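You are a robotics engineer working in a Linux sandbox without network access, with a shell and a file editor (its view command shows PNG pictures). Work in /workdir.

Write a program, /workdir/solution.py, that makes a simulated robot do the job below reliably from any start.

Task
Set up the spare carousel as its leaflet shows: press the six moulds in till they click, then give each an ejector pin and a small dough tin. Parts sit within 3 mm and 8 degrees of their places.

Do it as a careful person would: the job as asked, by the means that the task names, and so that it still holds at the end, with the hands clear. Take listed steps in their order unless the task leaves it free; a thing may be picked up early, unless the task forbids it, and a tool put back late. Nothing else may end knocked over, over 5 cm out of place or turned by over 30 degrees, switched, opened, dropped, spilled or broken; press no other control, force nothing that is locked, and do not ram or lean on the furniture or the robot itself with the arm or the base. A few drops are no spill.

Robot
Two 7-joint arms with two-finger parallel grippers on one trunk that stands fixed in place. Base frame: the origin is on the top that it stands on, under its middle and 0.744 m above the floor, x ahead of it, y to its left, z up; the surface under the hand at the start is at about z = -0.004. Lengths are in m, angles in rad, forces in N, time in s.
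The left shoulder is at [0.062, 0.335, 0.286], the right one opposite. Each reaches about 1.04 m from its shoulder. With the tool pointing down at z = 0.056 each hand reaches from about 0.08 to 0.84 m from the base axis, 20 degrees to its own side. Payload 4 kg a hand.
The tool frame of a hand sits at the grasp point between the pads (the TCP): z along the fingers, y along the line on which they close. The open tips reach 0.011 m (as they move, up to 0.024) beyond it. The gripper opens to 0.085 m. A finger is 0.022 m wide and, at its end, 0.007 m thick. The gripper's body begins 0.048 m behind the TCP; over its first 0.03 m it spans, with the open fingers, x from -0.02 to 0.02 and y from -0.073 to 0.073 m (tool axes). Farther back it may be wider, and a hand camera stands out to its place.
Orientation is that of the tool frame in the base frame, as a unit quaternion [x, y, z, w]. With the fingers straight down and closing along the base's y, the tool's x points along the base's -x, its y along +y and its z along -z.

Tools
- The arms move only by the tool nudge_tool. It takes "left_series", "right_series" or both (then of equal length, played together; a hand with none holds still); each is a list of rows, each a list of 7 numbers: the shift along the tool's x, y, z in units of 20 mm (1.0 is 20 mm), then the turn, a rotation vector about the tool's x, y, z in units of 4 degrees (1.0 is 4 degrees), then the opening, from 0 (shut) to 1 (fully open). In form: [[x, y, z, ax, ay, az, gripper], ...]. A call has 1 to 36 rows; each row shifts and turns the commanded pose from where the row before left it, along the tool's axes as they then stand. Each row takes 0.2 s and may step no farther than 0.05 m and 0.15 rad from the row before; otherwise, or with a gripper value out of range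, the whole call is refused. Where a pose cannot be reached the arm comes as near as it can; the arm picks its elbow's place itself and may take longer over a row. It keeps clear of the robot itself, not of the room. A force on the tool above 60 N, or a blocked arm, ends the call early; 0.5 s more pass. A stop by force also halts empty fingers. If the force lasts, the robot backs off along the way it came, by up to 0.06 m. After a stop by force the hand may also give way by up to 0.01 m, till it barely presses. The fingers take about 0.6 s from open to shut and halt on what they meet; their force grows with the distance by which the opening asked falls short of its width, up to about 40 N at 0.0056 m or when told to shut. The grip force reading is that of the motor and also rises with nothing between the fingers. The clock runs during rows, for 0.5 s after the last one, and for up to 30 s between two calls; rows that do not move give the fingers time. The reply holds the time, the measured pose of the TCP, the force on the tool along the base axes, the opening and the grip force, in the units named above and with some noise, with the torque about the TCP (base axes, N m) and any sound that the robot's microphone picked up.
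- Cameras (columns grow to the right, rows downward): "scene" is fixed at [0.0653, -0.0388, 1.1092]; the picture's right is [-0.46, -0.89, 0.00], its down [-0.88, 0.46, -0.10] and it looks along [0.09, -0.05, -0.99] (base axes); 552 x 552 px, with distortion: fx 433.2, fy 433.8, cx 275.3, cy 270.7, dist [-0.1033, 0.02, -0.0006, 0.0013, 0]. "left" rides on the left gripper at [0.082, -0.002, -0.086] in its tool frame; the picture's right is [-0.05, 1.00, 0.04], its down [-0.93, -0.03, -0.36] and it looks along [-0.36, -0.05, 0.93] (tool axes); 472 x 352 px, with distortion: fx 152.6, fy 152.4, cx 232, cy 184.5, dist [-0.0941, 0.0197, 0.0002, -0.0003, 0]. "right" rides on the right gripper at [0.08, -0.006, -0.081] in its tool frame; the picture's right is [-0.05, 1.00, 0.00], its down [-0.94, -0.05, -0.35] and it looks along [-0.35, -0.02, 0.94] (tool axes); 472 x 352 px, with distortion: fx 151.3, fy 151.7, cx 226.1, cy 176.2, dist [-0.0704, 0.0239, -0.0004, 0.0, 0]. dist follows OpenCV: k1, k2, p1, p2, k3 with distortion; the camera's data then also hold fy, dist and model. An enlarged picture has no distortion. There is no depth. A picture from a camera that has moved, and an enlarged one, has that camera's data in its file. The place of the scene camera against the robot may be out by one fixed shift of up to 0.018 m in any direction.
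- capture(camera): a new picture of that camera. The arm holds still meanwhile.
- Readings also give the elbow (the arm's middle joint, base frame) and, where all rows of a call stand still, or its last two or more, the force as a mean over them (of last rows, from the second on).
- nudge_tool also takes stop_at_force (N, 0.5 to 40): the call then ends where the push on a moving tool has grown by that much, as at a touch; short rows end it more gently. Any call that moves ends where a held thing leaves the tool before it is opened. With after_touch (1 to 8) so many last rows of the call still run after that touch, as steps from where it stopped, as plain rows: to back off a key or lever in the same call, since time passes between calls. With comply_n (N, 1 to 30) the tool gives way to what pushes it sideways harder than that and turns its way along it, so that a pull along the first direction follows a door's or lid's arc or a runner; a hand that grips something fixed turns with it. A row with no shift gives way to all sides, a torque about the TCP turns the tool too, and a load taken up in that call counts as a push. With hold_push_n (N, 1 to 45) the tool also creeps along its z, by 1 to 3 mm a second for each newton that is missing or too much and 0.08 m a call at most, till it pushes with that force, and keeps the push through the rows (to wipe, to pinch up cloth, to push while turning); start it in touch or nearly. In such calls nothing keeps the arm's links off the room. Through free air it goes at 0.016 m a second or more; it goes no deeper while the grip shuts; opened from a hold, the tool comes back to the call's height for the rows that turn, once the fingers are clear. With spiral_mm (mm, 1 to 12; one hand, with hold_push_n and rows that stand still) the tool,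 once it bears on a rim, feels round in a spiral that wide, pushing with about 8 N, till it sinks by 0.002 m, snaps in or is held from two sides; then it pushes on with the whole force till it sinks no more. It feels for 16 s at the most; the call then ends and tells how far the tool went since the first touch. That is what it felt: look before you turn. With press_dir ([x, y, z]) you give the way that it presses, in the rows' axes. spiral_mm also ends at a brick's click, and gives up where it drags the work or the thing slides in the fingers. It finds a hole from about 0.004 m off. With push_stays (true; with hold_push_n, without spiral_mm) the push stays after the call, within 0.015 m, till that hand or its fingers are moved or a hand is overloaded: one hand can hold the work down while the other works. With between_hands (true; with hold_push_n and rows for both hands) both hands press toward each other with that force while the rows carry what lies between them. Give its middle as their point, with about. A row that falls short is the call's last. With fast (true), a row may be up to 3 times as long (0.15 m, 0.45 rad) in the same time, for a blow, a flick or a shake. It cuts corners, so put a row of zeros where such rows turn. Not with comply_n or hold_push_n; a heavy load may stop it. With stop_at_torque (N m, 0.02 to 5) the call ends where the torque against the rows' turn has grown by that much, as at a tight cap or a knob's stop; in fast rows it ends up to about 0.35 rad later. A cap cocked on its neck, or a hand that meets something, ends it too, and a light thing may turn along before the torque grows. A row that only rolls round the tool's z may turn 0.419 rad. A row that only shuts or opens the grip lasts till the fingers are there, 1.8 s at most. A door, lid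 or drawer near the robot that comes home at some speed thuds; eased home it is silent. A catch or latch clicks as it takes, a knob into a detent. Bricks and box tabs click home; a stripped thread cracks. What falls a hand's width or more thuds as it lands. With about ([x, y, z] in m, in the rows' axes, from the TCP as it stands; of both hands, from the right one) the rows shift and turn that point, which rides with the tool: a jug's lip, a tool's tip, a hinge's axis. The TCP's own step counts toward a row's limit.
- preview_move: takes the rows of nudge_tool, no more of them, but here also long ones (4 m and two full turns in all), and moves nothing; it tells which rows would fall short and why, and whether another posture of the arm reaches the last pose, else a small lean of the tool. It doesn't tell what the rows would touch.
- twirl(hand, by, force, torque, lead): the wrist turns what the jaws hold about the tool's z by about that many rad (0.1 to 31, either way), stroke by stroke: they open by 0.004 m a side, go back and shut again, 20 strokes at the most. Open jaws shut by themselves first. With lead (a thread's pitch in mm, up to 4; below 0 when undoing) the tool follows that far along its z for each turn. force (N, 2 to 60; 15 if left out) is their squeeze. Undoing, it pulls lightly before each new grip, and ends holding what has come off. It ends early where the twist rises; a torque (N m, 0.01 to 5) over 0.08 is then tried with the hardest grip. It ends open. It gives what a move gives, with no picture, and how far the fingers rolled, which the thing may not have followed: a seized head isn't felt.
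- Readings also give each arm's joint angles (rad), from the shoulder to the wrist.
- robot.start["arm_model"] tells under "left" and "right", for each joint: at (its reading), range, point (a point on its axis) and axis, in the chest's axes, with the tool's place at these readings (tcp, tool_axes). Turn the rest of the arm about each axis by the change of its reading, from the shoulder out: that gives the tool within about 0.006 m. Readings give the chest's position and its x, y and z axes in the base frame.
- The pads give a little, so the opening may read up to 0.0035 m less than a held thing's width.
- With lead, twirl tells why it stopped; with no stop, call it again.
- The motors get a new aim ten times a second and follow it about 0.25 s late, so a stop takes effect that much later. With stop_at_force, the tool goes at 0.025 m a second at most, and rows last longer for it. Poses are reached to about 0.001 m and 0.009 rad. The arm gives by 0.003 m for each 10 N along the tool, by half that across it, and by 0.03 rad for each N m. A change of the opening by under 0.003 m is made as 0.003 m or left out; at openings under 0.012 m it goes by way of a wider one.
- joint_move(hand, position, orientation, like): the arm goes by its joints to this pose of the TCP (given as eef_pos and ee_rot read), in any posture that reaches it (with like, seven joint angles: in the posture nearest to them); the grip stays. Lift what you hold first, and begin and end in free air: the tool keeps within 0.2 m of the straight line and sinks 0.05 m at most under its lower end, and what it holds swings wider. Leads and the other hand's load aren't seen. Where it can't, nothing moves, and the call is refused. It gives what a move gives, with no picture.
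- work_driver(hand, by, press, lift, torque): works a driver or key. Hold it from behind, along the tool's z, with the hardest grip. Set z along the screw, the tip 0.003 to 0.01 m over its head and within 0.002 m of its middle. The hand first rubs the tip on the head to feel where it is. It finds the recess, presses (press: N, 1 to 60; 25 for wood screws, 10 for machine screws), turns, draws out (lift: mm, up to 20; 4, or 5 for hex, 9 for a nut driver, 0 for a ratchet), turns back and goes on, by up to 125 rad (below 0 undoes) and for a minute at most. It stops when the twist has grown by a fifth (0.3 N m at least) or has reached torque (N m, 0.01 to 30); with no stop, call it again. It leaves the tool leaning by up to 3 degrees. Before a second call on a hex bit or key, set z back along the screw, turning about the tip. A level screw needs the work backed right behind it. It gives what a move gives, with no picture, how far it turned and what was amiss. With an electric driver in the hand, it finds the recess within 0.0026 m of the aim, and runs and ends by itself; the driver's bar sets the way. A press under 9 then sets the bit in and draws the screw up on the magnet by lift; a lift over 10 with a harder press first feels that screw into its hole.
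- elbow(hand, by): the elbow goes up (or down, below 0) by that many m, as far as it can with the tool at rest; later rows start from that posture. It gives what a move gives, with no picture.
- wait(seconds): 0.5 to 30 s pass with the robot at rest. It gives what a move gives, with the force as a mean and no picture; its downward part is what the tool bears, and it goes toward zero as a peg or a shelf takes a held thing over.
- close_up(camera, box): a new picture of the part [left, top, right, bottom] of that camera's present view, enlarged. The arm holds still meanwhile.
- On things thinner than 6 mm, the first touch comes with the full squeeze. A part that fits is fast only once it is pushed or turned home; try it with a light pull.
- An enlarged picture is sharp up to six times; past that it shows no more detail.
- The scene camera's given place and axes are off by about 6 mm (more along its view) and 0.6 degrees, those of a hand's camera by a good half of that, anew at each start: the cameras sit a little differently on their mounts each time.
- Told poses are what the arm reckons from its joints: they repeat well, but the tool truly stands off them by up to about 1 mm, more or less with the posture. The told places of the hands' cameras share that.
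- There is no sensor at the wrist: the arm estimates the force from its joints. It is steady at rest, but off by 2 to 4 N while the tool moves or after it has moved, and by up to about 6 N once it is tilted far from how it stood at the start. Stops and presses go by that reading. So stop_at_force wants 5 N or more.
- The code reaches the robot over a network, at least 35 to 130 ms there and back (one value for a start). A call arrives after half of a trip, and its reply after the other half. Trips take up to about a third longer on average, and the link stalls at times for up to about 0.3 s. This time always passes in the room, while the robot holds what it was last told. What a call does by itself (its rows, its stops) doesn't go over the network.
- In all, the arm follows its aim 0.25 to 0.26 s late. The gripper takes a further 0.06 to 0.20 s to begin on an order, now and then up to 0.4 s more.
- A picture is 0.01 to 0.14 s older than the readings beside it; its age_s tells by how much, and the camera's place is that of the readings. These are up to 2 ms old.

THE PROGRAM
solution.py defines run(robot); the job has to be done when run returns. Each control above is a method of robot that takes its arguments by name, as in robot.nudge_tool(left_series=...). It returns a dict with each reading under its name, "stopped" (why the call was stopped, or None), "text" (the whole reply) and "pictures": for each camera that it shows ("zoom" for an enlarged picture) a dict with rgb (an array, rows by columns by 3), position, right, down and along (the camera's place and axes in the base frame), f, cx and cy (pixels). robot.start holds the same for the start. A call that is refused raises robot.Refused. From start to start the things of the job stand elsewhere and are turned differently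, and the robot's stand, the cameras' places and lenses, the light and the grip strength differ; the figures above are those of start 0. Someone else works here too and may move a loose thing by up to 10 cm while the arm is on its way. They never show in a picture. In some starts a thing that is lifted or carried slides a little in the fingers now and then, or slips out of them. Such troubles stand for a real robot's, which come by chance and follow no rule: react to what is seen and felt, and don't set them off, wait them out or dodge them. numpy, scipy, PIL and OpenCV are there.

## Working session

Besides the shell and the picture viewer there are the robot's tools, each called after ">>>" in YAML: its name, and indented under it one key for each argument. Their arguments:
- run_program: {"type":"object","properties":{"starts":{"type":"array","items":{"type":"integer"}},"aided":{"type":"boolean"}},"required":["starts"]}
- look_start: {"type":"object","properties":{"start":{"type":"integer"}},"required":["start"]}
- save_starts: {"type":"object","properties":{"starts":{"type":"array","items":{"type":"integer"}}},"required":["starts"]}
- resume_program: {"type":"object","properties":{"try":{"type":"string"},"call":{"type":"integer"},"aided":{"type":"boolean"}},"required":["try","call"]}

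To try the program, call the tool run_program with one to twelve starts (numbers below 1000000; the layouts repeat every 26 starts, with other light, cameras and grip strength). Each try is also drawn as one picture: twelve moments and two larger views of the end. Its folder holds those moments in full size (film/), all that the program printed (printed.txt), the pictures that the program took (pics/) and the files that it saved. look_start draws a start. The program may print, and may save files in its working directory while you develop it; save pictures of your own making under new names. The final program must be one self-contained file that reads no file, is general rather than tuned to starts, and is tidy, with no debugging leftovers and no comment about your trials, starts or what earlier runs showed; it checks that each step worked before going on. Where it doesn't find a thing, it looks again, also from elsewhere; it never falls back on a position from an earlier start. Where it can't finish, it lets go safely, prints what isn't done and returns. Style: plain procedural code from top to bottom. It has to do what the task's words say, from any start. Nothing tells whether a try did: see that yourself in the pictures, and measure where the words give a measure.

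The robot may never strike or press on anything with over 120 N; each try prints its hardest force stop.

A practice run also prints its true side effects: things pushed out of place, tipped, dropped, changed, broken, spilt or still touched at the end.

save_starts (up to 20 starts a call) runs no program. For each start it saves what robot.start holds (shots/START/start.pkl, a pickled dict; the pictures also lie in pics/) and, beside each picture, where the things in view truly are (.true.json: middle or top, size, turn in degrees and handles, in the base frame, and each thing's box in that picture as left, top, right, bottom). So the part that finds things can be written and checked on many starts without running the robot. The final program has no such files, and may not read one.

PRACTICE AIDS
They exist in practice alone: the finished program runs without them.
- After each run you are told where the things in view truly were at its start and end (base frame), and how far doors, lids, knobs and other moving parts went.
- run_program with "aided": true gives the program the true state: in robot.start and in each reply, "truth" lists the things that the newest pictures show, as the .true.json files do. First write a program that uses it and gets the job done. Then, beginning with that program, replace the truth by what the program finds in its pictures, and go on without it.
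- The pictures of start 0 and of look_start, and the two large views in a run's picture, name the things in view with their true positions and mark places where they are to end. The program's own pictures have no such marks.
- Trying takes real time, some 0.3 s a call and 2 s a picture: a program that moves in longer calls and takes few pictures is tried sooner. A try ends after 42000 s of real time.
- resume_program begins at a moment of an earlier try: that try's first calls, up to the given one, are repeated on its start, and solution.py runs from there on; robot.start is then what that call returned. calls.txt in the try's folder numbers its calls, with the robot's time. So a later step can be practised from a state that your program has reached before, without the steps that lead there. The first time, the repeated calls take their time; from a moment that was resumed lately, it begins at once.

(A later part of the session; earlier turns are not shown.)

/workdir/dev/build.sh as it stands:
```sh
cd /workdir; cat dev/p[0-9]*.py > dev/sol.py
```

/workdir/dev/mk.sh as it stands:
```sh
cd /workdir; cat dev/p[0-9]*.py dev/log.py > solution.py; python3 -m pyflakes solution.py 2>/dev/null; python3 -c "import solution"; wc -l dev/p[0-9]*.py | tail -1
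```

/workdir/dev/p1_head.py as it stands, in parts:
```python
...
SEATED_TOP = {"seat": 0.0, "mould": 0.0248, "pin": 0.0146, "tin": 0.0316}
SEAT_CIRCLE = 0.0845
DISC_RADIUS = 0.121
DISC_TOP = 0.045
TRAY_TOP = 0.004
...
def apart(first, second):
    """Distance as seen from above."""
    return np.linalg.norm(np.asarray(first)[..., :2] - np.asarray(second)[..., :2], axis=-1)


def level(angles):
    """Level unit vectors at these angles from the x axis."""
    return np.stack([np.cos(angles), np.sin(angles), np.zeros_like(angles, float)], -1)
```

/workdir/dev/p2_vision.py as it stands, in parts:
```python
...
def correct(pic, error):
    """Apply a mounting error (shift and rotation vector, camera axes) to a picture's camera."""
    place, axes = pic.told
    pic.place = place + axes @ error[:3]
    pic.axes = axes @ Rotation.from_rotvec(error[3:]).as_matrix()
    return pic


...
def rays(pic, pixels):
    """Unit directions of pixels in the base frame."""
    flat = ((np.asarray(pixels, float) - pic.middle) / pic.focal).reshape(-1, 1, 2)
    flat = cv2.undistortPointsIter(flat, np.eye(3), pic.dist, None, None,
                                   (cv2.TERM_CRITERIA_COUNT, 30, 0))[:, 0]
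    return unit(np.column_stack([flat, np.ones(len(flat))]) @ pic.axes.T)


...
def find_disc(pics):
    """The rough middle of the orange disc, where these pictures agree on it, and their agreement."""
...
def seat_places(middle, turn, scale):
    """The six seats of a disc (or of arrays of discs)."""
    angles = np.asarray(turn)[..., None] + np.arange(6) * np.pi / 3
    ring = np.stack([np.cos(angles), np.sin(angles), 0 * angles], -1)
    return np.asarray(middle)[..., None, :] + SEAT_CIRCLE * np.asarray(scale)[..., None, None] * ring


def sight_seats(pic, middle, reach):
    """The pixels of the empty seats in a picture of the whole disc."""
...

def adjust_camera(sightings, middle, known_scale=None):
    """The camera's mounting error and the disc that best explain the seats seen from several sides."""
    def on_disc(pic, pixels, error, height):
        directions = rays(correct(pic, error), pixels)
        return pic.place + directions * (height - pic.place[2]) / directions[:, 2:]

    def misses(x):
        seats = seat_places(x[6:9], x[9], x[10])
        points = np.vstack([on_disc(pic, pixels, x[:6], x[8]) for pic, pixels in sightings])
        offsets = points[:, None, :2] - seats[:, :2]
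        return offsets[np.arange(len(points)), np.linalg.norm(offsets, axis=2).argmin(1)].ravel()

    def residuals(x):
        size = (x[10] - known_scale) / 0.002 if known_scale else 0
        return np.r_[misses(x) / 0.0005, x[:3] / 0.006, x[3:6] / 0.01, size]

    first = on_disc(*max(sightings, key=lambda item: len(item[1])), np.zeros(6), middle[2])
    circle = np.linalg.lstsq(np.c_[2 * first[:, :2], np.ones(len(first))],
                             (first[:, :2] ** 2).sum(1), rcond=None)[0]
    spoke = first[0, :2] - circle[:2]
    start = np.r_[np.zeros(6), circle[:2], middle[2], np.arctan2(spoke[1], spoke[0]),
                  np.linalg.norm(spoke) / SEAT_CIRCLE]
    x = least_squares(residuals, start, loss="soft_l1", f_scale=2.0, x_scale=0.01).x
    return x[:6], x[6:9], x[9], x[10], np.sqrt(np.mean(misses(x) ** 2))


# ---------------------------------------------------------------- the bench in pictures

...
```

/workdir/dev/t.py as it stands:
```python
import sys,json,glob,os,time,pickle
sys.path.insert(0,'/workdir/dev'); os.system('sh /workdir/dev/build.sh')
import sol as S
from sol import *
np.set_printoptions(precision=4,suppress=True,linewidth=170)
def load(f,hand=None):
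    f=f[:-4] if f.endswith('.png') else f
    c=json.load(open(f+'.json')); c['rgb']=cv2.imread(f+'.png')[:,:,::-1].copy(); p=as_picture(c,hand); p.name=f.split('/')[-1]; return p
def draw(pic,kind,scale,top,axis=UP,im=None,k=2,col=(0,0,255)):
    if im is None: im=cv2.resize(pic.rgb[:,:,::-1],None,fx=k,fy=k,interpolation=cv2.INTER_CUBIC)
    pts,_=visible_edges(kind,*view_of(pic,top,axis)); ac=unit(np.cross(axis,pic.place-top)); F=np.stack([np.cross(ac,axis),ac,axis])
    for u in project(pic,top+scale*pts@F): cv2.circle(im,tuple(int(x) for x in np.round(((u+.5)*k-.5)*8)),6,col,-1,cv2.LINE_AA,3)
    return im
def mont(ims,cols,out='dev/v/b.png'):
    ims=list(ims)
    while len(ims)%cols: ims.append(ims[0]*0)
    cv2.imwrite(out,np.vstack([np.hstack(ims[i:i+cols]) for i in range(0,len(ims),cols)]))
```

>>> run_program:
  starts: [0,9,15,16,3,20,24,8]

```text
start 0: the program ran to its end; ended at 161 s after 129 calls; force stops 0; side effects: none; picture: runs/008_start0/film.png
truly, at the start (base frame, m): steel ejector pin middle [0.072, 0.091, 0.014], turned -92.0 degrees; small dough tin middle [0.188, -0.467, 0.008], turned 22.0 degrees; steel ejector pin middle [0.472, -0.16, 0.014], turned 128.0 degrees; small dough tin middle [0.191, -0.54, 0.008], turned 1.0 degrees; steel ejector pin middle [0.049, -0.109, 0.014], turned 3.0 degrees; small dough tin middle [0.26, -0.472, 0.008], turned 121.0 degrees; steel ejector pin middle [0.147, -0.095, 0.014], turned -144.0 degrees; small dough tin middle [0.233, -0.594, 0.008], turned 75.0 degrees; steel ejector pin middle [0.253, -0.011, 0.014], turned 170.0 degrees; small dough tin middle [0.37, -0.502, 0.008], turned -14.0 degrees; steel ejector pin middle [0.507, 0.152, 0.014], turned 154.0 degrees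; small dough tin middle [0.305, -0.591, 0.008], turned -2.0 degrees; small nylon mould middle [0.166, -0.224, 0.012], turned 70.0 degrees; small nylon mould middle [0.191, 0.045, 0.012], turned 6.0 degrees; small nylon mould middle [0.364, -0.012, 0.012], turned -133.0 degrees; small nylon mould middle [0.451, 0.102, 0.012], turned -175.0 degrees
truly, at the end (base frame, m): steel ejector pin middle [0.072, 0.091, 0.014], turned -92.0 degrees; small dough tin middle [0.188, -0.467, 0.008], turned 22.0 degrees; steel ejector pin middle [0.472, -0.16, 0.014], turned 128.0 degrees; small dough tin middle [0.191, -0.54, 0.008], turned 1.0 degrees; steel ejector pin middle [0.049, -0.109, 0.014], turned 3.0 degrees; small dough tin middle [0.26, -0.472, 0.008], turned 121.0 degrees; steel ejector pin middle [0.147, -0.095, 0.014], turned -144.0 degrees; small dough tin middle [0.233, -0.594, 0.008], turned 75.0 degrees; steel ejector pin middle [0.253, -0.011, 0.014], turned 170.0 degrees; small dough tin middle [0.37, -0.502, 0.008], turned -14.0 degrees; steel ejector pin middle [0.507, 0.152, 0.014], turned 154.0 degrees; small dough tin middle [0.305, -0.591, 0.008], turned -2.0 degrees; small nylon mould middle [0.166, -0.224, 0.012], turned 70.0 degrees; small nylon mould middle [0.191, 0.045, 0.012], turned 6.0 degrees; small nylon mould middle [0.364, -0.012, 0.012], turned -133.0 degrees; small nylon mould middle [0.451, 0.102, 0.012], turned -175.0 degrees
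008 -0.0008  0.0002  0.0059  0.0022  0.0006] [ 0.3134 -0.24    0.0356] 0.3533205705449946 0.9766703033099217 0.00015506311303961325
   151 l nudge n2 d[0. 0. 0.] g0.0 {} -> [ 0.3189 -0.1932  0.2198] F[-0.4, 0.0, 0.4] op 0.0/32 q3 -0.05 
   152 l jm [ 0.2973 -0.1964  0.0996] q [1.15 0.82 0.   1.29 0.   1.03 1.7 ] -> [ 0.2976 -0.1963  0.0988] F[0.1, -0.4, 0.2] op 0.0/32 q3 0.01 
   154 l nudge n5 d[ 0.4 -0.1 24.2] g0.0 {} -> [ 0.297  -0.1964  0.0756] F[-0.4, 0.0, -0.1] op 0.0/32 q3 -0.00 
   158 l nudge n32 d[-0.3 -0.1 31. ] g0.0 {'stop_at_force': 5} -> [ 0.2969 -0.1968  0.0646] F[0.2, 0.4, 0.6] op 0.0/32 q3 -0.01 ['stopped in row 14 (left hand): the force o..force']
   159 l nudge n21 d[-0.5  0.2 20. ] g0.0 {'stop_at_force': 5} -> [ 0.2968 -0.1969  0.0646] F[0.4, 0.5, -0.1] op 0.0/32 q3 -0.01 ['stopped in row 4 (left hand): the force on..force']
   161 l nudge n5 d[  0.3  -0.1 -80. ] g0.0 {} -> [ 0.2965 -0.1961  0.1444] F[-0.6, -0.3, -1.2] op 0.0/32 q3 -0.02 
felt 0.040600000000000004
.........................................................................................................................................................................................................................................................................................................................................................................................................................................................................................................................................................................................................................................................................................................................................................................................................................................................................................................................................................................................................................................................................................................................................................................................................................................................................................................................................................................................................................................................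...................................................................................................

start 9: the program ran to its end; ended at 163 s after 124 calls; force stops 0; side effects: none; picture: runs/008_start9/film.png
truly, at the start (base frame, m): steel ejector pin middle [0.379, 0.253, 0.01], turned 49.0 degrees; small dough tin middle [0.102, -0.112, 0.004], turned 176.0 degrees; steel ejector pin middle [0.49, 0.087, 0.01], turned 127.0 degrees; small dough tin middle [0.095, -0.183, 0.004], turned 141.0 degrees; steel ejector pin middle [0.16, 0.105, 0.01], turned -173.0 degrees; small dough tin middle [0.166, -0.108, 0.004], turned -81.0 degrees; steel ejector pin middle [0.132, 0.186, 0.01], turned 39.0 degrees; small dough tin middle [0.165, -0.184, 0.004], turned 100.0 degrees; steel ejector pin middle [0.217, 0.028, 0.01], turned -95.0 degrees; small dough tin middle [0.271, -0.122, 0.004], turned 145.0 degrees; steel ejector pin middle [0.427, -0.094, 0.01], turned 23.0 degrees; small dough tin middle [0.269, -0.21, 0.004], turned -43.0 degrees; small nylon mould middle [0.269, 0.306, 0.008], turned 140.0 degrees; small nylon mould middle [0.262, 0.407, 0.008], turned 163.0 degrees; small nylon mould middle [0.69, 0.247, 0.008], turned 155.0 degrees; small nylon mould middle [0.373, 0.433, 0.008], turned 77.0 degrees
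truly, at the end (base frame, m): steel ejector pin middle [0.379, 0.253, 0.01], turned 49.0 degrees; small dough tin middle [0.102, -0.112, 0.004], turned 176.0 degrees; steel ejector pin middle [0.49, 0.087, 0.01], turned 127.0 degrees; small dough tin middle [0.095, -0.183, 0.004], turned 141.0 degrees; steel ejector pin middle [0.16, 0.105, 0.01], turned -173.0 degrees; small dough tin middle [0.166, -0.108, 0.004], turned -81.0 degrees; steel ejector pin middle [0.132, 0.186, 0.01], turned 39.0 degrees; small dough tin middle [0.165, -0.184, 0.004], turned 100.0 degrees; steel ejector pin middle [0.217, 0.028, 0.01], turned -95.0 degrees; small dough tin middle [0.271, -0.122, 0.004], turned 145.0 degrees; steel ejector pin middle [0.427, -0.094, 0.01], turned 23.0 degrees; small dough tin middle [0.269, -0.21, 0.004], turned -43.0 degrees; small nylon mould middle [0.269, 0.306, 0.008], turned 140.0 degrees; small nylon mould middle [0.262, 0.407, 0.008], turned 163.0 degrees; small nylon mould middle [0.69, 0.247, 0.008], turned 155.0 degrees; small nylon mould middle [0.373, 0.433, 0.008], turned 77.0 degrees
 
cal left [6, 6, 6, 6, 6] [-0.0002 -0.0004 -0.0026 -0.0016 -0.0026 -0.001 ] [0.3555 0.0362 0.0323] 0.34091285288119205 0.9790017326830924 0.0001947653791958882
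   153 l nudge n2 d[0. 0. 0.] g0.0 {} -> [0.3748 0.0519 0.2194] F[-0.4, -1.1, -0.3] op 0.0/36 q3 -0.01 
   155 l jm [0.3857 0.0716 0.0963] q [0.67 0.54 0.   1.91 0.   0.69 1.7 ] -> [0.3853 0.0718 0.0957] F[-0.4, -0.3, 1.0] op 0.0/36 q3 -0.01 
   156 l nudge n5 d[-0.2 -0.4 24.4] g0.0 {} -> [0.3858 0.0712 0.0713] F[0.1, -0.5, 2.0] op 0.0/36 q3 -0.01 
   160 l nudge n30 d[-0.2  0.4 30. ] g0.0 {'stop_at_force': 5} -> [0.386  0.071  0.0608] F[-1.0, -0.3, 1.7] op 0.0/36 q3 -0.01 ['stopped in row 13 (left hand): the force o..force']
   161 l nudge n20 d[-0.2  0.6 19.5] g0.0 {'stop_at_force': 5} -> [0.3862 0.0709 0.0608] F[-0.7, -0.4, 2.0] op 0.0/36 q3 -0.01 ['stopped in row 4 (left hand): the force on..force']
   163 l nudge n5 d[  0.1  -0.1 -80. ] g0.0 {} -> [0.3864 0.071  0.1406] F[-2.0, -0.8, -0.5] op 0.0/35 q3 -0.03 
felt 0.0368
............................................................................................................................................................................................................................................................................................................................................................................................................................................................................................................................................................................................................................................................................................................................................................................................................................................................................................................................................................................................................................................................................................................................................................................................................................................................................................................................................................................................................................................................................................................................................................

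start 15: the program ran to its end; ended at 157 s after 130 calls; force stops 0; side effects: none; picture: runs/008_start15/film.png
truly, at the start (base frame, m): steel ejector pin middle [0.177, -0.267, 0.012], turned 149.0 degrees; small dough tin middle [0.073, -0.566, 0.005], turned -168.0 degrees; steel ejector pin middle [0.151, -0.316, 0.012], turned -134.0 degrees; small dough tin middle [0.11, -0.626, 0.005], turned -167.0 degrees; steel ejector pin middle [0.45, -0.237, 0.012], turned -102.0 degrees; small dough tin middle [0.197, -0.56, 0.005], turned 174.0 degrees; steel ejector pin middle [0.504, -0.062, 0.012], turned -9.0 degrees; small dough tin middle [0.175, -0.663, 0.005], turned 93.0 degrees; steel ejector pin middle [0.481, 0.035, 0.012], turned -4.0 degrees; small dough tin middle [0.267, -0.539, 0.005], turned -25.0 degrees; steel ejector pin middle [0.129, -0.139, 0.012], turned 39.0 degrees; small dough tin middle [0.247, -0.624, 0.005], turned 91.0 degrees; small nylon mould middle [0.141, -0.056, 0.01], turned 155.0 degrees; small nylon mould middle [0.251, -0.015, 0.01], turned 24.0 degrees; small nylon mould middle [0.583, -0.088, 0.01], turned -105.0 degrees; small nylon mould middle [0.318, -0.06, 0.01], turned -86.0 degrees
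truly, at the end (base frame, m): steel ejector pin middle [0.177, -0.267, 0.012], turned 149.0 degrees; small dough tin middle [0.073, -0.566, 0.005], turned -168.0 degrees; steel ejector pin middle [0.151, -0.316, 0.012], turned -134.0 degrees; small dough tin middle [0.11, -0.626, 0.005], turned -167.0 degrees; steel ejector pin middle [0.45, -0.237, 0.012], turned -102.0 degrees; small dough tin middle [0.197, -0.56, 0.005], turned 174.0 degrees; steel ejector pin middle [0.504, -0.062, 0.012], turned -9.0 degrees; small dough tin middle [0.175, -0.663, 0.005], turned 93.0 degrees; steel ejector pin middle [0.481, 0.035, 0.012], turned -4.0 degrees; small dough tin middle [0.267, -0.539, 0.005], turned -25.0 degrees; steel ejector pin middle [0.129, -0.139, 0.012], turned 39.0 degrees; small dough tin middle [0.247, -0.624, 0.005], turned 91.0 degrees; small nylon mould middle [0.141, -0.056, 0.01], turned 155.0 degrees; small nylon mould middle [0.251, -0.015, 0.01], turned 24.0 degrees; small nylon mould middle [0.583, -0.088, 0.01], turned -105.0 degrees; small nylon mould middle [0.318, -0.06, 0.01], turned -86.0 degrees
2 d[0. 0. 0.] g0.0 {} -> [ 0.2945 -0.2051  0.2201] F[0.3, -1.3, -0.6] op 0.0/36 q3 0.03 
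   146 l jm [ 0.2725 -0.2227  0.2075] q [ 1.2   0.75  0.    1.07 -0.    1.33  1.7 ] -> [ 0.2725 -0.2228  0.2072] F[1.8, -1.5, 0.1] op 0.0/36 q3 -0.01 
   147 l jm [ 0.2915 -0.2722  0.1075] q [1.2  0.98 0.   0.93 0.   1.23 1.7 ] -> [ 0.2917 -0.2719  0.107 ] F[-1.5, -0.1, -0.6] op 0.0/36 q3 -0.02 
   149 l nudge n5 d[ 0.3 -0.3 24.5] g0.0 {} -> [ 0.291  -0.2727  0.0825] F[1.8, -0.9, -0.5] op 0.0/36 q3 -0.03 
   154 l nudge n30 d[-0.6  0.3 30. ] g0.0 {'stop_at_force': 5} -> [ 0.2912 -0.2727  0.0646] F[0.8, 0.3, 1.2] op 0.0/36 q3 -0.03 ['stopped in row 22 (left hand): the force o..force']
   155 l nudge n13 d[-0.4  0.4 12.1] g0.0 {'stop_at_force': 5} -> [ 0.2912 -0.2727  0.0646] F[1.0, 0.3, 0.9] op 0.0/36 q3 -0.03 ['stopped in row 5 (left hand): the force on..force']
   157 l nudge n5 d[  0.   0. -80.] g0.0 {} -> [ 0.291  -0.2724  0.145 ] F[2.0, 0.3, -0.3] op 0.0/36 q3 -0.04 
felt 0.040600000000000004
..................................................................................................................................................................................................................................................................................................................................................................................................................................................................................................................................................................................................................................................................................................................................................................................................................................................................................................................................................................................................................................................................................................................................................................................................................................................................................................................................................................................................................................................................................................................................................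..........

start 16: the program ran to its end; ended at 85 s after 70 calls; force stops 0; side effects: none; picture: runs/008_start16/film.png
truly, at the start (base frame, m): steel ejector pin middle [0.299, -0.464, 0.014], turned -36.0 degrees; small dough tin middle [0.009, -0.953, 0.008], turned 118.0 degrees; steel ejector pin middle [0.368, -0.459, 0.014], turned 90.0 degrees; small dough tin middle [0.047, -1.037, 0.008], turned -52.0 degrees; steel ejector pin middle [0.03, -0.567, 0.014], turned 167.0 degrees; small dough tin middle [0.109, -0.9, 0.008], turned 168.0 degrees; steel ejector pin middle [0.104, -0.591, 0.014], turned 79.0 degrees; small dough tin middle [0.141, -0.999, 0.008], turned 116.0 degrees; steel ejector pin middle [0.405, -0.284, 0.014], turned 7.0 degrees; small dough tin middle [0.193, -0.908, 0.008], turned 128.0 degrees; steel ejector pin middle [0.047, -0.498, 0.014], turned -118.0 degrees; small dough tin middle [0.213, -0.979, 0.008], turned -165.0 degrees; small nylon mould middle [0.214, -0.435, 0.012], turned -8.0 degrees; small nylon mould middle [0.128, -0.428, 0.012], turned 58.0 degrees; small nylon mould middle [-0.085, -0.349, 0.012], turned -159.0 degrees; small nylon mould middle [0.262, -0.372, 0.012], turned -110.0 degrees
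truly, at the end (base frame, m): steel ejector pin middle [0.299, -0.464, 0.014], turned -36.0 degrees; small dough tin middle [0.009, -0.953, 0.008], turned 118.0 degrees; steel ejector pin middle [0.368, -0.459, 0.014], turned 90.0 degrees; small dough tin middle [0.047, -1.037, 0.008], turned -52.0 degrees; steel ejector pin middle [0.03, -0.567, 0.014], turned 167.0 degrees; small dough tin middle [0.109, -0.9, 0.008], turned 168.0 degrees; steel ejector pin middle [0.104, -0.591, 0.014], turned 79.0 degrees; small dough tin middle [0.141, -0.999, 0.008], turned 116.0 degrees; steel ejector pin middle [0.405, -0.284, 0.014], turned 7.0 degrees; small dough tin middle [0.193, -0.908, 0.008], turned 128.0 degrees; steel ejector pin middle [0.047, -0.498, 0.014], turned -118.0 degrees; small dough tin middle [0.213, -0.979, 0.008], turned -165.0 degrees; small nylon mould middle [0.214, -0.435, 0.012], turned -8.0 degrees; small nylon mould middle [0.128, -0.428, 0.012], turned 58.0 degrees; small nylon mould middle [-0.085, -0.349, 0.012], turned -159.0 degrees; small nylon mould middle [0.262, -0.372, 0.012], turned -110.0 degrees
, 6, 6, 6, 6] [-0.0022  0.001   0.0011 -0.0048  0.0014  0.0003] [ 0.2095 -0.7089  0.0422] 0.3805482565069089 0.9339117374189772 0.00019965306616856875
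   74 r nudge n2 d[0. 0. 0.] g0.0 {} -> [ 0.2242 -0.6892  0.2202] F[0.8, -0.7, -1.7] op 0.0/32 q3 0.04 
   76 r jm [ 0.1655 -0.7026  0.1062] q [-1.3   0.47  0.    2.   -0.    0.68 -1.7 ] -> [ 0.1648 -0.7034  0.1066] F[0.9, -1.1, -1.6] op 0.0/33 q3 0.06 
   78 r nudge n6 d[-0.8  0.7 25.4] g0.0 {} -> [ 0.166  -0.7021  0.0803] F[-1.0, -2.0, -0.1] op 0.0/33 q3 0.06 
   82 r nudge n30 d[ 0.5 -0.4 29.1] g0.0 {'stop_at_force': 5} -> [ 0.1657 -0.7017  0.0631] F[-0.3, 0.8, 0.2] op 0.0/33 q3 0.06 ['stopped in row 20 (right hand): the force ..force']
   84 r nudge n12 d[ 0.3 -0.9 11.9] g0.0 {'stop_at_force': 5} -> [ 0.1658 -0.7019  0.0631] F[0.0, 0.9, 0.1] op 0.0/33 q3 0.06 ['stopped in row 4 (right hand): the force o..force']
   85 r nudge n5 d[  0.   0. -80.] g0.0 {} -> [ 0.166  -0.7015  0.1436] F[0.5, -0.6, -2.7] op 0.0/33 q3 0.09 
felt 0.0391
............................................................................................................................................................................................................................................................................................................................................................................................................................................................................................................................................................................................................................................................................................................................................................................................................................................................................................................................................................................................................................................................................................................................................................................................................................................................................................................................................................................................................................................................................................................................................................

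start 3: the program ran to its end; ended at 83 s after 71 calls; force stops 0; side effects: none; picture: runs/008_start3/film.png
truly, at the start (base frame, m): steel ejector pin middle [0.079, -0.593, 0.018], turned -45.0 degrees; small dough tin middle [0.25, -0.851, 0.011], turned -152.0 degrees; steel ejector pin middle [0.543, -0.546, 0.018], turned 131.0 degrees; small dough tin middle [0.219, -0.942, 0.011], turned -99.0 degrees; steel ejector pin middle [0.163, -0.637, 0.018], turned 167.0 degrees; small dough tin middle [0.362, -0.908, 0.011], turned 37.0 degrees; steel ejector pin middle [0.146, -0.405, 0.018], turned 76.0 degrees; small dough tin middle [0.305, -0.954, 0.011], turned 176.0 degrees; steel ejector pin middle [0.17, -0.698, 0.018], turned -24.0 degrees; small dough tin middle [0.45, -0.934, 0.011], turned 70.0 degrees; steel ejector pin middle [0.547, -0.691, 0.018], turned -77.0 degrees; small dough tin middle [0.367, -1.028, 0.011], turned -50.0 degrees; small nylon mould middle [0.245, -0.416, 0.016], turned -77.0 degrees; small nylon mould middle [0.249, -0.311, 0.016], turned 97.0 degrees; small nylon mould middle [0.382, -0.414, 0.016], turned -84.0 degrees; small nylon mould middle [0.357, -0.315, 0.016], turned -99.0 degrees
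truly, at the end (base frame, m): steel ejector pin middle [0.079, -0.593, 0.018], turned -45.0 degrees; small dough tin middle [0.25, -0.851, 0.011], turned -152.0 degrees; steel ejector pin middle [0.543, -0.546, 0.018], turned 131.0 degrees; small dough tin middle [0.219, -0.942, 0.011], turned -99.0 degrees; steel ejector pin middle [0.163, -0.637, 0.018], turned 167.0 degrees; small dough tin middle [0.362, -0.908, 0.011], turned 37.0 degrees; steel ejector pin middle [0.146, -0.405, 0.018], turned 76.0 degrees; small dough tin middle [0.305, -0.954, 0.011], turned 176.0 degrees; steel ejector pin middle [0.17, -0.698, 0.018], turned -24.0 degrees; small dough tin middle [0.45, -0.934, 0.011], turned 70.0 degrees; steel ejector pin middle [0.547, -0.691, 0.018], turned -77.0 degrees; small dough tin middle [0.367, -1.028, 0.011], turned -50.0 degrees; small nylon mould middle [0.245, -0.416, 0.016], turned -77.0 degrees; small nylon mould middle [0.249, -0.311, 0.016], turned 97.0 degrees; small nylon mould middle [0.382, -0.414, 0.016], turned -84.0 degrees; small nylon mould middle [0.357, -0.315, 0.016], turned -99.0 degrees
 6] [ 0.0035  0.0041  0.0037  0.0003 -0.0051 -0.003 ] [ 0.3986 -0.6604  0.0534] 0.6349797980430357 1.0641824495985068 0.00018530153275672474
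   71 r nudge n2 d[0. 0. 0.] g0.0 {} -> [ 0.41   -0.6446  0.2196] F[1.0, 0.4, 0.5] op 0.0/36 q3 0.06 
   73 r jm [ 0.3686 -0.6196  0.1174] q [-0.75  0.51  0.    1.87 -0.    0.77 -1.7 ] -> [ 0.3687 -0.6193  0.117 ] F[1.4, 1.6, -0.2] op 0.0/36 q3 0.04 
   75 r nudge n5 d[ 0.2 -0.1 24.6] g0.0 {} -> [ 0.3681 -0.6195  0.0924] F[1.1, 1.7, 1.2] op 0.0/37 q3 0.04 
   80 r nudge n30 d[-0.2 -0.4 30. ] g0.0 {'stop_at_force': 5} -> [ 0.368  -0.6196  0.071 ] F[-0.4, 0.9, 0.7] op 0.0/36 q3 0.04 ['stopped in row 26 (right hand): the force ..force']
   82 r nudge n9 d[-0.4 -0.4  8.6] g0.0 {'stop_at_force': 5} -> [ 0.3681 -0.6197  0.071 ] F[0.4, 0.7, 0.7] op 0.0/36 q3 0.04 ['stopped in row 4 (right hand): the force o..force']
   83 r nudge n5 d[ -0.2   0.1 -80. ] g0.0 {} -> [ 0.3687 -0.62    0.152 ] F[-0.1, -0.7, -0.9] op 0.0/36 q3 0.06 
felt 0.04699999999999999
............................................................................................................................................................................................................................................................................................................................................................................................................................................................................................................................................................................................................................................................................................................................................................................................................................................................................................................................................................................................................................................................................................................................................................................................................................................................................................................................................................................................................................................................................................................................................................

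start 20: the program ran to its end; ended at 153 s after 123 calls; force stops 0; side effects: none; picture: runs/008_start20/film.png
truly, at the start (base frame, m): steel ejector pin middle [0.091, -0.058, 0.016], turned 122.0 degrees; small dough tin middle [0.24, -0.266, 0.008], turned 48.0 degrees; steel ejector pin middle [0.129, 0.162, 0.016], turned -173.0 degrees; small dough tin middle [0.25, -0.368, 0.008], turned -159.0 degrees; steel ejector pin middle [0.172, -0.11, 0.016], turned -21.0 degrees; small dough tin middle [0.334, -0.282, 0.008], turned -146.0 degrees; steel ejector pin middle [0.581, 0.233, 0.016], turned -173.0 degrees; small dough tin middle [0.317, -0.353, 0.008], turned 6.0 degrees; steel ejector pin middle [0.224, 0.082, 0.016], turned -19.0 degrees; small dough tin middle [0.401, -0.268, 0.008], turned 53.0 degrees; steel ejector pin middle [0.082, 0.146, 0.016], turned 74.0 degrees; small dough tin middle [0.427, -0.333, 0.008], turned 31.0 degrees; small nylon mould middle [0.138, 0.077, 0.014], turned -57.0 degrees; small nylon mould middle [0.298, 0.31, 0.014], turned 179.0 degrees; small nylon mould middle [0.34, 0.191, 0.014], turned -143.0 degrees; small nylon mould middle [0.374, 0.294, 0.014], turned -109.0 degrees
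truly, at the end (base frame, m): steel ejector pin middle [0.091, -0.058, 0.016], turned 122.0 degrees; small dough tin middle [0.24, -0.266, 0.008], turned 48.0 degrees; steel ejector pin middle [0.129, 0.162, 0.016], turned -173.0 degrees; small dough tin middle [0.25, -0.368, 0.008], turned -159.0 degrees; steel ejector pin middle [0.172, -0.11, 0.016], turned -21.0 degrees; small dough tin middle [0.334, -0.282, 0.008], turned -146.0 degrees; steel ejector pin middle [0.581, 0.233, 0.016], turned -173.0 degrees; small dough tin middle [0.317, -0.353, 0.008], turned 6.0 degrees; steel ejector pin middle [0.224, 0.082, 0.016], turned -19.0 degrees; small dough tin middle [0.401, -0.268, 0.008], turned 53.0 degrees; steel ejector pin middle [0.082, 0.146, 0.016], turned 74.0 degrees; small dough tin middle [0.427, -0.333, 0.008], turned 31.0 degrees; small nylon mould middle [0.138, 0.077, 0.014], turned -57.0 degrees; small nylon mould middle [0.298, 0.31, 0.014], turned 179.0 degrees; small nylon mould middle [0.34, 0.191, 0.014], turned -143.0 degrees; small nylon mould middle [0.374, 0.294, 0.014], turned -109.0 degrees
0.0034 -0.0006  0.      0.0021 -0.0002  0.0014] [ 0.326  -0.0532  0.0384] 0.3455769572483502 1.073135331370123 0.00024094381942483606
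   144 l nudge n2 d[0. 0. 0.] g0.0 {} -> [ 0.3498 -0.0421  0.2199] F[-1.1, 0.9, -3.1] op 0.0/34 q3 -0.02 
   146 l jm [ 0.3087 -0.0051  0.1024] q [0.93 0.53 0.   1.9  0.   0.71 1.7 ] -> [ 0.3085 -0.0051  0.1022] F[-0.4, 0.8, 0.0] op 0.0/34 q3 -0.01 
   147 l nudge n5 d[-0.2 -0.1 24.8] g0.0 {} -> [ 0.3088 -0.0055  0.0778] F[-0.5, 0.8, -1.4] op 0.0/34 q3 -0.02 
   150 l nudge n31 d[-0.1  0.4 30.4] g0.0 {'stop_at_force': 5} -> [ 0.3086 -0.0051  0.0681] F[0.2, 0.3, -1.3] op 0.0/33 q3 -0.02 ['stopped in row 13 (left hand): the force o..force']
   151 l nudge n21 d[-0.1 -0.1 20.7] g0.0 {'stop_at_force': 5} -> [ 0.3087 -0.0055  0.068 ] F[1.6, 0.8, -2.5] op 0.0/34 q3 -0.02 ['stopped in row 3 (left hand): the force on..force']
   153 l nudge n5 d[  0.   0. -80.] g0.0 {} -> [ 0.3086 -0.0048  0.1481] F[0.1, 0.5, -2.7] op 0.0/34 q3 -0.04 
felt 0.044000000000000004
............................................................................................................................................................................................................................................................................................................................................................................................................................................................................................................................................................................................................................................................................................................................................................................................................................................................................................................................................................................................................................................................................................................................................................................................................................................................................................................................................................................................................................................................................................................................................................

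start 24: the program ran to its end; ended at 160 s after 127 calls; force stops 0; side effects: none; picture: runs/008_start24/film.png
truly, at the start (base frame, m): steel ejector pin middle [0.272, 0.288, 0.015], turned 135.0 degrees; small dough tin middle [0.205, -0.228, 0.009], turned -90.0 degrees; steel ejector pin middle [0.119, 0.071, 0.015], turned -64.0 degrees; small dough tin middle [0.23, -0.309, 0.009], turned -105.0 degrees; steel ejector pin middle [0.082, -0.047, 0.015], turned 66.0 degrees; small dough tin middle [0.287, -0.228, 0.009], turned -144.0 degrees; steel ejector pin middle [0.18, -0.03, 0.015], turned 158.0 degrees; small dough tin middle [0.302, -0.321, 0.009], turned -89.0 degrees; steel ejector pin middle [0.261, 0.171, 0.015], turned 93.0 degrees; small dough tin middle [0.387, -0.23, 0.009], turned -170.0 degrees; steel ejector pin middle [0.478, -0.052, 0.015], turned -17.0 degrees; small dough tin middle [0.389, -0.326, 0.009], turned 129.0 degrees; small nylon mould middle [0.144, -0.128, 0.013], turned -138.0 degrees; small nylon mould middle [0.196, 0.25, 0.013], turned 86.0 degrees; small nylon mould middle [0.04, 0.161, 0.013], turned 77.0 degrees; small nylon mould middle [0.432, 0.271, 0.013], turned 94.0 degrees
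truly, at the end (base frame, m): steel ejector pin middle [0.272, 0.288, 0.015], turned 135.0 degrees; small dough tin middle [0.205, -0.228, 0.009], turned -90.0 degrees; steel ejector pin middle [0.119, 0.071, 0.015], turned -64.0 degrees; small dough tin middle [0.23, -0.309, 0.009], turned -105.0 degrees; steel ejector pin middle [0.082, -0.047, 0.015], turned 66.0 degrees; small dough tin middle [0.287, -0.228, 0.009], turned -144.0 degrees; steel ejector pin middle [0.18, -0.03, 0.015], turned 158.0 degrees; small dough tin middle [0.302, -0.321, 0.009], turned -89.0 degrees; steel ejector pin middle [0.261, 0.171, 0.015], turned 93.0 degrees; small dough tin middle [0.387, -0.23, 0.009], turned -170.0 degrees; steel ejector pin middle [0.478, -0.052, 0.015], turned -17.0 degrees; small dough tin middle [0.389, -0.326, 0.009], turned 129.0 degrees; small nylon mould middle [0.144, -0.128, 0.013], turned -138.0 degrees; small nylon mould middle [0.196, 0.25, 0.013], turned 86.0 degrees; small nylon mould middle [0.04, 0.161, 0.013], turned 77.0 degrees; small nylon mould middle [0.432, 0.271, 0.013], turned 94.0 degrees
 -0.0003  0.0009  0.0011  0.0013 -0.0001] [ 0.3201 -0.056   0.0413] 0.7360847320087865 1.0139945087976234 0.00023749009925815967
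   149 l nudge n2 d[0. 0. 0.] g0.0 {} -> [ 0.3427 -0.0453  0.2197] F[-3.4, 1.0, -2.0] op 0.0/35 q3 -0.04 
   151 l jm [ 0.2877 -0.0203  0.1053] q [0.99 0.52 0.   1.9  0.   0.72 1.7 ] -> [ 0.287  -0.0205  0.1053] F[-1.5, -0.1, -1.1] op 0.0/35 q3 -0.07 
   153 l nudge n6 d[-0.7 -0.1 25. ] g0.0 {} -> [ 0.2882 -0.0203  0.0798] F[-0.5, 1.5, -2.0] op 0.0/35 q3 -0.04 
   157 l nudge n30 d[ 0.4  0.1 29.5] g0.0 {'stop_at_force': 5} -> [ 0.2877 -0.0197  0.0661] F[0.3, 1.3, -0.3] op 0.0/34 q3 -0.04 ['stopped in row 18 (left hand): the force o..force']
   158 l nudge n16 d[ 0.3 -0.5 15.8] g0.0 {'stop_at_force': 5} -> [ 0.2877 -0.0196  0.0661] F[0.0, 2.0, -0.2] op 0.0/34 q3 -0.04 ['stopped in row 3 (left hand): the force on..force']
   160 l nudge n5 d[ -0.2  -0.  -80. ] g0.0 {} -> [ 0.2883 -0.0197  0.1467] F[1.2, -0.6, -1.8] op 0.0/35 q3 -0.07 
felt 0.04210000000000001
............................................................................................................................................................................................................................................................................................................................................................................................................................................................................................................................................................................................................................................................................................................................................................................................................................................................................................................................................................................................................................................................................................................................................................................................................................................................................................................................................................................................................................................................................................................................................................

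start 8: the program ran to its end; ended at 108 s after 102 calls; force stops 0; side effects: none; picture: runs/008_start8/film.png
truly, at the start (base frame, m): steel ejector pin middle [0.325, 0.065, 0.017], turned 97.0 degrees; small dough tin middle [0.213, -0.476, 0.012], turned 8.0 degrees; steel ejector pin middle [0.286, -0.095, 0.017], turned -82.0 degrees; small dough tin middle [0.154, -0.588, 0.012], turned -176.0 degrees; steel ejector pin middle [0.586, -0.047, 0.017], turned 147.0 degrees; small dough tin middle [0.261, -0.533, 0.012], turned 160.0 degrees; steel ejector pin middle [0.195, -0.312, 0.017], turned -171.0 degrees; small dough tin middle [0.23, -0.613, 0.012], turned 112.0 degrees; steel ejector pin middle [0.271, 0.142, 0.017], turned -95.0 degrees; small dough tin middle [0.364, -0.524, 0.012], turned 175.0 degrees; steel ejector pin middle [0.527, -0.059, 0.017], turned 74.0 degrees; small dough tin middle [0.332, -0.634, 0.012], turned -117.0 degrees; small nylon mould middle [0.093, -0.225, 0.016], turned -171.0 degrees; small nylon mould middle [0.272, 0.017, 0.016], turned -95.0 degrees; small nylon mould middle [0.208, -0.232, 0.016], turned -129.0 degrees; small nylon mould middle [0.359, 0.019, 0.016], turned -99.0 degrees
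truly, at the end (base frame, m): steel ejector pin middle [0.325, 0.065, 0.017], turned 97.0 degrees; small dough tin middle [0.213, -0.476, 0.012], turned 8.0 degrees; steel ejector pin middle [0.286, -0.095, 0.017], turned -82.0 degrees; steel ejector pin middle [0.586, -0.047, 0.017], turned 147.0 degrees; small dough tin middle [0.261, -0.533, 0.012], turned 160.0 degrees; steel ejector pin middle [0.195, -0.312, 0.017], turned -171.0 degrees; small dough tin middle [0.23, -0.613, 0.012], turned 112.0 degrees; steel ejector pin middle [0.271, 0.142, 0.017], turned -95.0 degrees; small dough tin middle [0.364, -0.524, 0.012], turned 175.0 degrees; steel ejector pin middle [0.527, -0.059, 0.017], turned 74.0 degrees; small dough tin middle [0.332, -0.634, 0.012], turned -117.0 degrees; small nylon mould middle [0.093, -0.225, 0.016], turned -171.0 degrees; small nylon mould middle [0.272, 0.017, 0.016], turned -95.0 degrees; small nylon mould middle [0.208, -0.232, 0.016], turned -129.0 degrees; small nylon mould middle [0.359, 0.019, 0.016], turned -99.0 degrees; small nylon mould middle [0.459, -0.087, 0.016], turned -89.0 degrees
017  0.0014  0.0007 -0.0016  0.0013  0.0009] [ 0.3454 -0.3261  0.0498] 0.5133273648344033 0.9329568121591939 0.0001639301649644218
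   96 r nudge n2 d[0. 0. 0.] g0.0 {} -> [ 0.3429 -0.3052  0.2199] F[-0.8, -0.6, -0.9] op 0.0/29 q3 -0.03 
   98 r jm [ 0.3898 -0.3266  0.1138] q [ 0.01  0.36  0.    2.17 -0.    0.62 -1.7 ] -> [ 0.3902 -0.3265  0.1134] F[0.0, -1.2, -0.9] op 0.0/30 q3 0.00 
   100 r nudge n5 d[ 0.1  0.4 24.6] g0.0 {} -> [ 0.3891 -0.3264  0.0887] F[0.2, 1.2, -0.7] op 0.0/30 q3 0.01 
   106 r nudge n30 d[ 0.1 -0.7 29.9] g0.0 {'stop_at_force': 5} -> [ 0.3892 -0.3265  0.0664] F[0.7, 0.0, -0.2] op 0.0/30 q3 0.00 ['stopped in row 26 (right hand): the force ..force']
   107 r nudge n8 d[ 0.  -0.6  7.6] g0.0 {'stop_at_force': 5} -> [ 0.3893 -0.3266  0.0664] F[0.6, 0.1, -0.7] op 0.0/30 q3 0.00 ['stopped in row 3 (right hand): the force o..force']
   108 r nudge n5 d[ -0.6   0.1 -80. ] g0.0 {} -> [ 0.3887 -0.3264  0.1466] F[0.9, -0.1, -1.7] op 0.0/30 q3 0.02 
felt 0.04239999999999999
............................................................................................................................................................................................................................................................................................................................................................................................................................................................................................................................................................................................................................................................................................................................................................................................................................................................................................................................................................................................................................................................................................................................................................................................................................................................................................................................................................................................................................................................................................................................................................
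```

```bash
cd /workdir
for s in 0 9 15 16 3 20 24 8; do echo "-- $s"; grep -E "^cal|^felt|REFUSED|CRASH|leant|reach" runs/008_start$s/printed.txt | cut -c1-170; done
```

```text
-- 0
cal right [6, 6, 6, 6, 6] [ 0.0035  0.0017  0.0008 -0.0022 -0.0013  0.0008] [ 0.3134 -0.2412  0.0461] 0.3471697965320078 0.9760466785152884 0.0001973686997949001
felt 0.0405
cal left [6, 6, 6, 6, 6] [-0.0008 -0.0008  0.0002  0.0059  0.0022  0.0006] [ 0.3134 -0.24    0.0356] 0.3533205705449946 0.9766703033099217 0.00015506311303961325
felt 0.040600000000000004
-- 9
cal right [6, 6, 6, 6, 6] [-0.0001 -0.0019  0.0004 -0.0038  0.0019  0.0006] [0.3553 0.0366 0.0342] 0.33657337352397315 0.9784755283094946 0.0002484055403603124
felt 0.0368
cal left [6, 6, 6, 6, 6] [-0.0002 -0.0004 -0.0026 -0.0016 -0.0026 -0.001 ] [0.3555 0.0362 0.0323] 0.34091285288119205 0.9790017326830924 0.0001947653791958882
felt 0.0368
-- 15
cal right [6, 6, 6, 6, 6] [-0.0024  0.003   0.0012 -0.0014 -0.0018 -0.0007] [ 0.3126 -0.3189  0.0415] 0.41588294687123345 1.0629224714250836 0.00019173303051289744
felt 0.040799999999999996
cal left [6, 6, 4, 6, 6] [-0.0044  0.0022  0.0011  0.0035 -0.0022  0.0007] [ 0.312  -0.3186  0.0435] 0.41591246922190456 1.0663280104737862 0.0002098764983430751
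felt 0.040600000000000004
-- 16
cal right [6, 6, 6, 6, 6] [-0.0022  0.001   0.0011 -0.0048  0.0014  0.0003] [ 0.2095 -0.7089  0.0422] 0.3805482565069089 0.9339117374189772 0.00019965306616856875
felt 0.0391
-- 3
cal right [6, 6, 6, 6, 6] [ 0.0035  0.0041  0.0037  0.0003 -0.0051 -0.003 ] [ 0.3986 -0.6604  0.0534] 0.6349797980430357 1.0641824495985068 0.00018530153275672474
felt 0.04699999999999999
-- 20
cal right [6, 6, 6, 6, 6] [-0.0022  0.0043  0.0022 -0.0011  0.0025  0.0016] [ 0.3273 -0.0533  0.049 ] 0.3495979481889567 1.0705007115851146 0.00016757211524615797
felt 0.044599999999999994
cal left [6, 6, 6, 6, 6] [ 0.0034 -0.0006  0.      0.0021 -0.0002  0.0014] [ 0.326  -0.0532  0.0384] 0.3455769572483502 1.073135331370123 0.00024094381942483606
felt 0.044000000000000004
-- 24
cal right [6, 6, 6, 6, 6] [-0.0008  0.0008  0.0025 -0.004   0.0029  0.0024] [ 0.3204 -0.0564  0.044 ] 0.7425636659280325 1.0158237030333688 0.00026339859410630243
felt 0.04210000000000001
cal left [6, 6, 6, 6, 6] [ 0.0033 -0.0003  0.0009  0.0011  0.0013 -0.0001] [ 0.3201 -0.056   0.0413] 0.7360847320087865 1.0139945087976234 0.00023749009925815967
felt 0.04210000000000001
-- 8
cal right [6, 6, 6, 6, 6] [ 0.0017  0.0014  0.0007 -0.0016  0.0013  0.0009] [ 0.3454 -0.3261  0.0498] 0.5133273648344033 0.9329568121591939 0.0001639301649644218
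felt 0.04239999999999999
```

```bash
cd /workdir && cat dev/prof2.py; python3 - <<'E'
import re
s=open('dev/p2_vision.py').read()
a=s.index('def adjust_camera'); b=s.index('# ---------------------------------------------------------------- the bench')
s=s[:a]+'''def on_level(pic, pixels, height):
    """Where the rays of pixels meet a level plane."""
    directions = rays(pic, pixels)
    return pic.place + directions * (height - pic.place[2]) / np.minimum(directions[:, 2:], -0.1)


def adjust_camera(sightings, height, height_doubt):
    """The camera's mounting error and the disc that best explain the seats seen from several sides.

    Gives the error, the disc's middle, turn and scale, and the median miss.
    """
    def misses(x):
        seats = seat_places(x[6:9], x[9], x[10])
        points = np.vstack([on_level(correct(pic, x[:6]), pixels, x[8]) for pic, pixels in sightings])
        return (points - seats[apart(points[:, None], seats).argmin(1)])[:, :2].ravel()

    def residuals(x):
        return np.r_[misses(x) / 0.0005, x[:3] / 0.008, x[3:6] / 0.01, (x[8] - height) / height_doubt]

    first = on_level(*max(sightings, key=lambda item: len(item[1])), height)[:, :2]
    middle = np.linalg.lstsq(np.c_[2 * first, np.ones(len(first))], (first ** 2).sum(1), rcond=None)[0][:2]
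    spoke = first[0] - middle
    start = np.r_[np.zeros(6), middle, height, np.arctan2(spoke[1], spoke[0]), np.linalg.norm(spoke) / SEAT_CIRCLE]
    x = least_squares(residuals, start, loss="soft_l1", f_scale=2.0, x_scale=0.01).x
    return x[:6], x[6:9], x[9], x[10], np.median(np.abs(misses(x)))


'''+s[b:]
s=s.replace('''    angles = np.asarray(turn)[..., None] + np.arange(6) * np.pi / 3
    ring = np.stack([np.cos(angles), np.sin(angles), 0 * angles], -1)
    return np.asarray(middle)[..., None, :] + SEAT_CIRCLE * np.asarray(scale)[..., None, None] * ring
''','''    return middle[..., None, :] + SEAT_CIRCLE * scale * level(turn + np.arange(6) * np.pi / 3)
''').replace('(or of arrays of discs)','(or of discs at rows of places)')
open('dev/p2_vision.py','w').write(s)
s=open('dev/p1_head.py').read()
s=s.replace('SEAT_CIRCLE = 0.0845','SEAT_CIRCLE = 0.0825').replace('DISC_TOP = 0.045','DISC_TOP = 0.0447').replace('DISC_RADIUS = 0.121','DISC_RADIUS = 0.119')
open('dev/p1_head.py','w').write(s)
E
cat > dev/cal2.py <<'E'
from t import *
import re
out={}
for s in (0,9,15,16,3,20,24,8):
    d=f'runs/008_start{s}'; fs=sorted(glob.glob(d+'/pics/*.png'))
    felt=[float(x) for x in re.findall(r'felt (\S+)',open(d+'/printed.txt').read())]
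    C,_=find_disc([load(f) for f in fs[:3]]); cal=fs[-5*len(felt):]
    out[s]={}
    for k,h in enumerate(('right','left')[:len(felt)]):
        sg=[(p,sight_seats(p,C,0.035)) for p in map(load,cal[5*k:5*k+5])]
        r=adjust_camera(sg,felt[0],0.0001); print(s,h,*r); out[s][h]=r
pickle.dump(out,open('dev/cal.pkl','wb'))
E
python3 dev/cal2.py
```

```text
from t import *
R6='runs/006_start0/pics/';R5='runs/005_start0/pics/';R3='runs/003_start0/pics/'

E0=np.array([0.0025,0.0007,0.0001,-0.0017,0.0025,-0.0059])
R7='runs/007_start0/pics/'; z=sorted(glob.glob(R7+'*.png'))[-5:]
seats=seat_places([0.3133,-0.241,0.040],0.3547,1.0)
sets={'mould':[(R6+'031_zoom',[.364,-.012,.029]),(R6+'063_zoom',[.327,-.159,.066]),(R6+'036_zoom',[.364,-.012,.112]),(R6+'080_zoom',[.327,-.159,.066])],
'pin':[(R5+'008_zoom',[.253,-.011,.033]),(R6+'070_zoom',[.253,-.011,.033]),(R6+'075_zoom',[.253,-.011,.1337]),(R6+'080_zoom',[.3253,-.162,.1135])],
'tin':[(R6+'087_zoom',[.37,-.502,.0165]),(R6+'094_zoom',[.37,-.502,.1135]),(R3+'012_zoom',[.26,-.472,.0165]),(R6+'102_zoom',[.327,-.159,.073])],
'seat':[(R3+'013_zoom',[.2965,-.327,.040]),(z[0],seats[0]),(z[1],seats[3]),(z[2],seats[2])]}
shape={'mould':(lambda v:[(v[0],0),(v[1],0),(v[10],v[1]-v[10]),(v[10],v[2]),(17.6,v[2]),(17.6,-33),(v[3],-33),(v[3],v[4]),(v[5],v[6]),(v[7],v[6]),(v[7],v[8]),(v[9],v[8])],np.array([23.2,26.15,-23.7,4.3,-18,7.6,-15.1,11.8,-10.3,16.7,27.6])*1.04),
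'pin':(lambda v:[(0,0),(v[0],0),(v[4],v[0]-v[4]),(v[4],v[1]),(v[2],v[1]),(v[2],v[3]),(v[5],-37),(0,-37)],[11.1,-4.9,3.9,-35,11.7,2.4]),
'tin':(lambda v:[(0,-3),(v[0],0),(v[3],0),(v[3],v[1]),(23.8,v[1]),(v[2],-16.5),(0,-16.5)],[23.3,-1,16,25.7]),
'seat':(lambda v:[(v[4],0),(100,0),(100,v[3]),(v[0],v[3]),(v[0],v[1]),(v[2],v[1]),(v[2],v[2]-v[4])],[5.8,-8.3,18.3,-15.6,19.4])}
ims=[]
def crop(p,kind,t):
    im=draw(p,kind,1,t,k=3); u=project(p,t-[0,0,.012*(kind=='pin')])*3; w=int(3*p.focal[0]*{'mould':.075,'pin':.05,'tin':.065,'seat':.055}[kind]/((t-p.place)@p.axes[:,2]))
    return cv2.resize(cv2.getRectSubPix(im,(w,w),tuple(u)),(440,440),interpolation=cv2.INTER_AREA)
for kind,L in sets.items():
    fn,v=shape[kind]; v=np.array(v); S.PROFILES[kind]=fn(v); visible_edges.cache_clear()
    pics=[correct(load(f),E0*('005_start' not in f)) for f,_ in L]
    tops=[max((fit_upright(p,kind,1,np.array(g)+[0,0,dz],0.012) for dz in [0]),key=lambda x:x[1])[0] for p,(_,g) in zip(pics,L)]
    def tot(v):
        S.PROFILES[kind]=fn(v); visible_edges.cache_clear()
        return sum(match(p,kind,1,t,UP,view_of(p,t,UP))[0] for p,t in zip(pics,tops))
    for it,st in enumerate((.25,.25,.12,.06)):
        for i in range(len(v)):
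            c=[v+np.eye(len(v))[i]*d*st for d in range(-4,5)]; v=c[int(np.argmax([tot(x) for x in c]))]
        tot(v)
        res=[]
        for p,t in zip(pics,tops):
            w=unit(t-p.place);a=unit(np.cross(w,[1,0,0]));B=np.eye(3)
            x,s=climb(lambda r:match(p,kind,1,t+r@B,UP,view_of(p,t,UP)),[0,0,0],[.0003,.0003,0],4); res.append((t+x@B,s))
        tops=[r[0] for r in res]
    print(kind,np.round(S.PROFILES[kind],2).tolist()); print(res)
    ims+=[crop(p,kind,t) for p,t in zip(pics,tops)]
mont(ims[4:],4)
0 right [ 0.0035 -0.0004  0.004  -0.0038 -0.0011  0.0008] [ 0.3133 -0.2413  0.0405] 0.34672399733839543 1.0076454075045476 0.00015967096178692852
0 left [-0.0012  0.0012 -0.0062  0.0056  0.0026  0.0004] [ 0.3136 -0.2402  0.0405] 0.35308482646148825 1.0087308356222844 0.00012628685367405135
9 right [-0.0004 -0.0006 -0.0041 -0.0047  0.0024  0.001 ] [0.3553 0.0364 0.0368] 0.3361188441417758 1.0110792174359782 0.00015681743160466527
9 left [-0.0005  0.002  -0.0089 -0.0023 -0.0027 -0.0014] [0.3556 0.0362 0.0368] 0.34080144952008934 1.0125941555920053 0.00014132749607604668
15 right [-0.0023  0.0026  0.0014 -0.0022 -0.0019 -0.0016] [ 0.3126 -0.319   0.0408] 0.41658067648355496 1.091820580485777 0.00014124997006628726
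15 left [-0.0043  0.0013  0.0033  0.004  -0.002   0.0005] [ 0.3121 -0.3187  0.0408] 0.4167231234372275 1.0934575097599246 0.00022009296201716544
16 right [-0.0022 -0.0002  0.0005 -0.007   0.0014 -0.0002] [ 0.2097 -0.7091  0.0391] 0.38074897442393674 0.9691062766407805 0.00016800506134634352
3 right [ 0.0035  0.0006  0.0087 -0.001  -0.0047 -0.0035] [ 0.3986 -0.6605  0.047 ] 0.6350553795926274 1.0923579096400369 0.00020326933348560616
20 right [-0.0024  0.0018  0.005  -0.0029  0.003   0.0024] [ 0.3274 -0.0533  0.0446] 0.3488341596232047 1.0988164095895383 0.0001682142603168374
20 left [ 0.0034  0.002  -0.0063  0.0011  0.0005  0.0007] [ 0.326  -0.0531  0.0446] 0.34608700024618533 1.1026941458352744 0.0001720644375626905
24 right [-0.0008 -0.      0.0036 -0.0049  0.0027  0.0021] [ 0.3204 -0.0564  0.0421] 0.7426393580984187 1.0426371479219376 0.00018863191486656605
24 left [ 0.0035  0.0002  0.0006  0.0018  0.0006 -0.0004] [ 0.3202 -0.056   0.0421] 0.735836777227753 1.037959780006838 0.00014824644281068167
8 right [ 0.0023 -0.0014  0.0056 -0.0034  0.0007  0.0008] [ 0.3455 -0.3261  0.0424] 0.5135915480166071 0.9616985239328297 0.00014088268099773926
```

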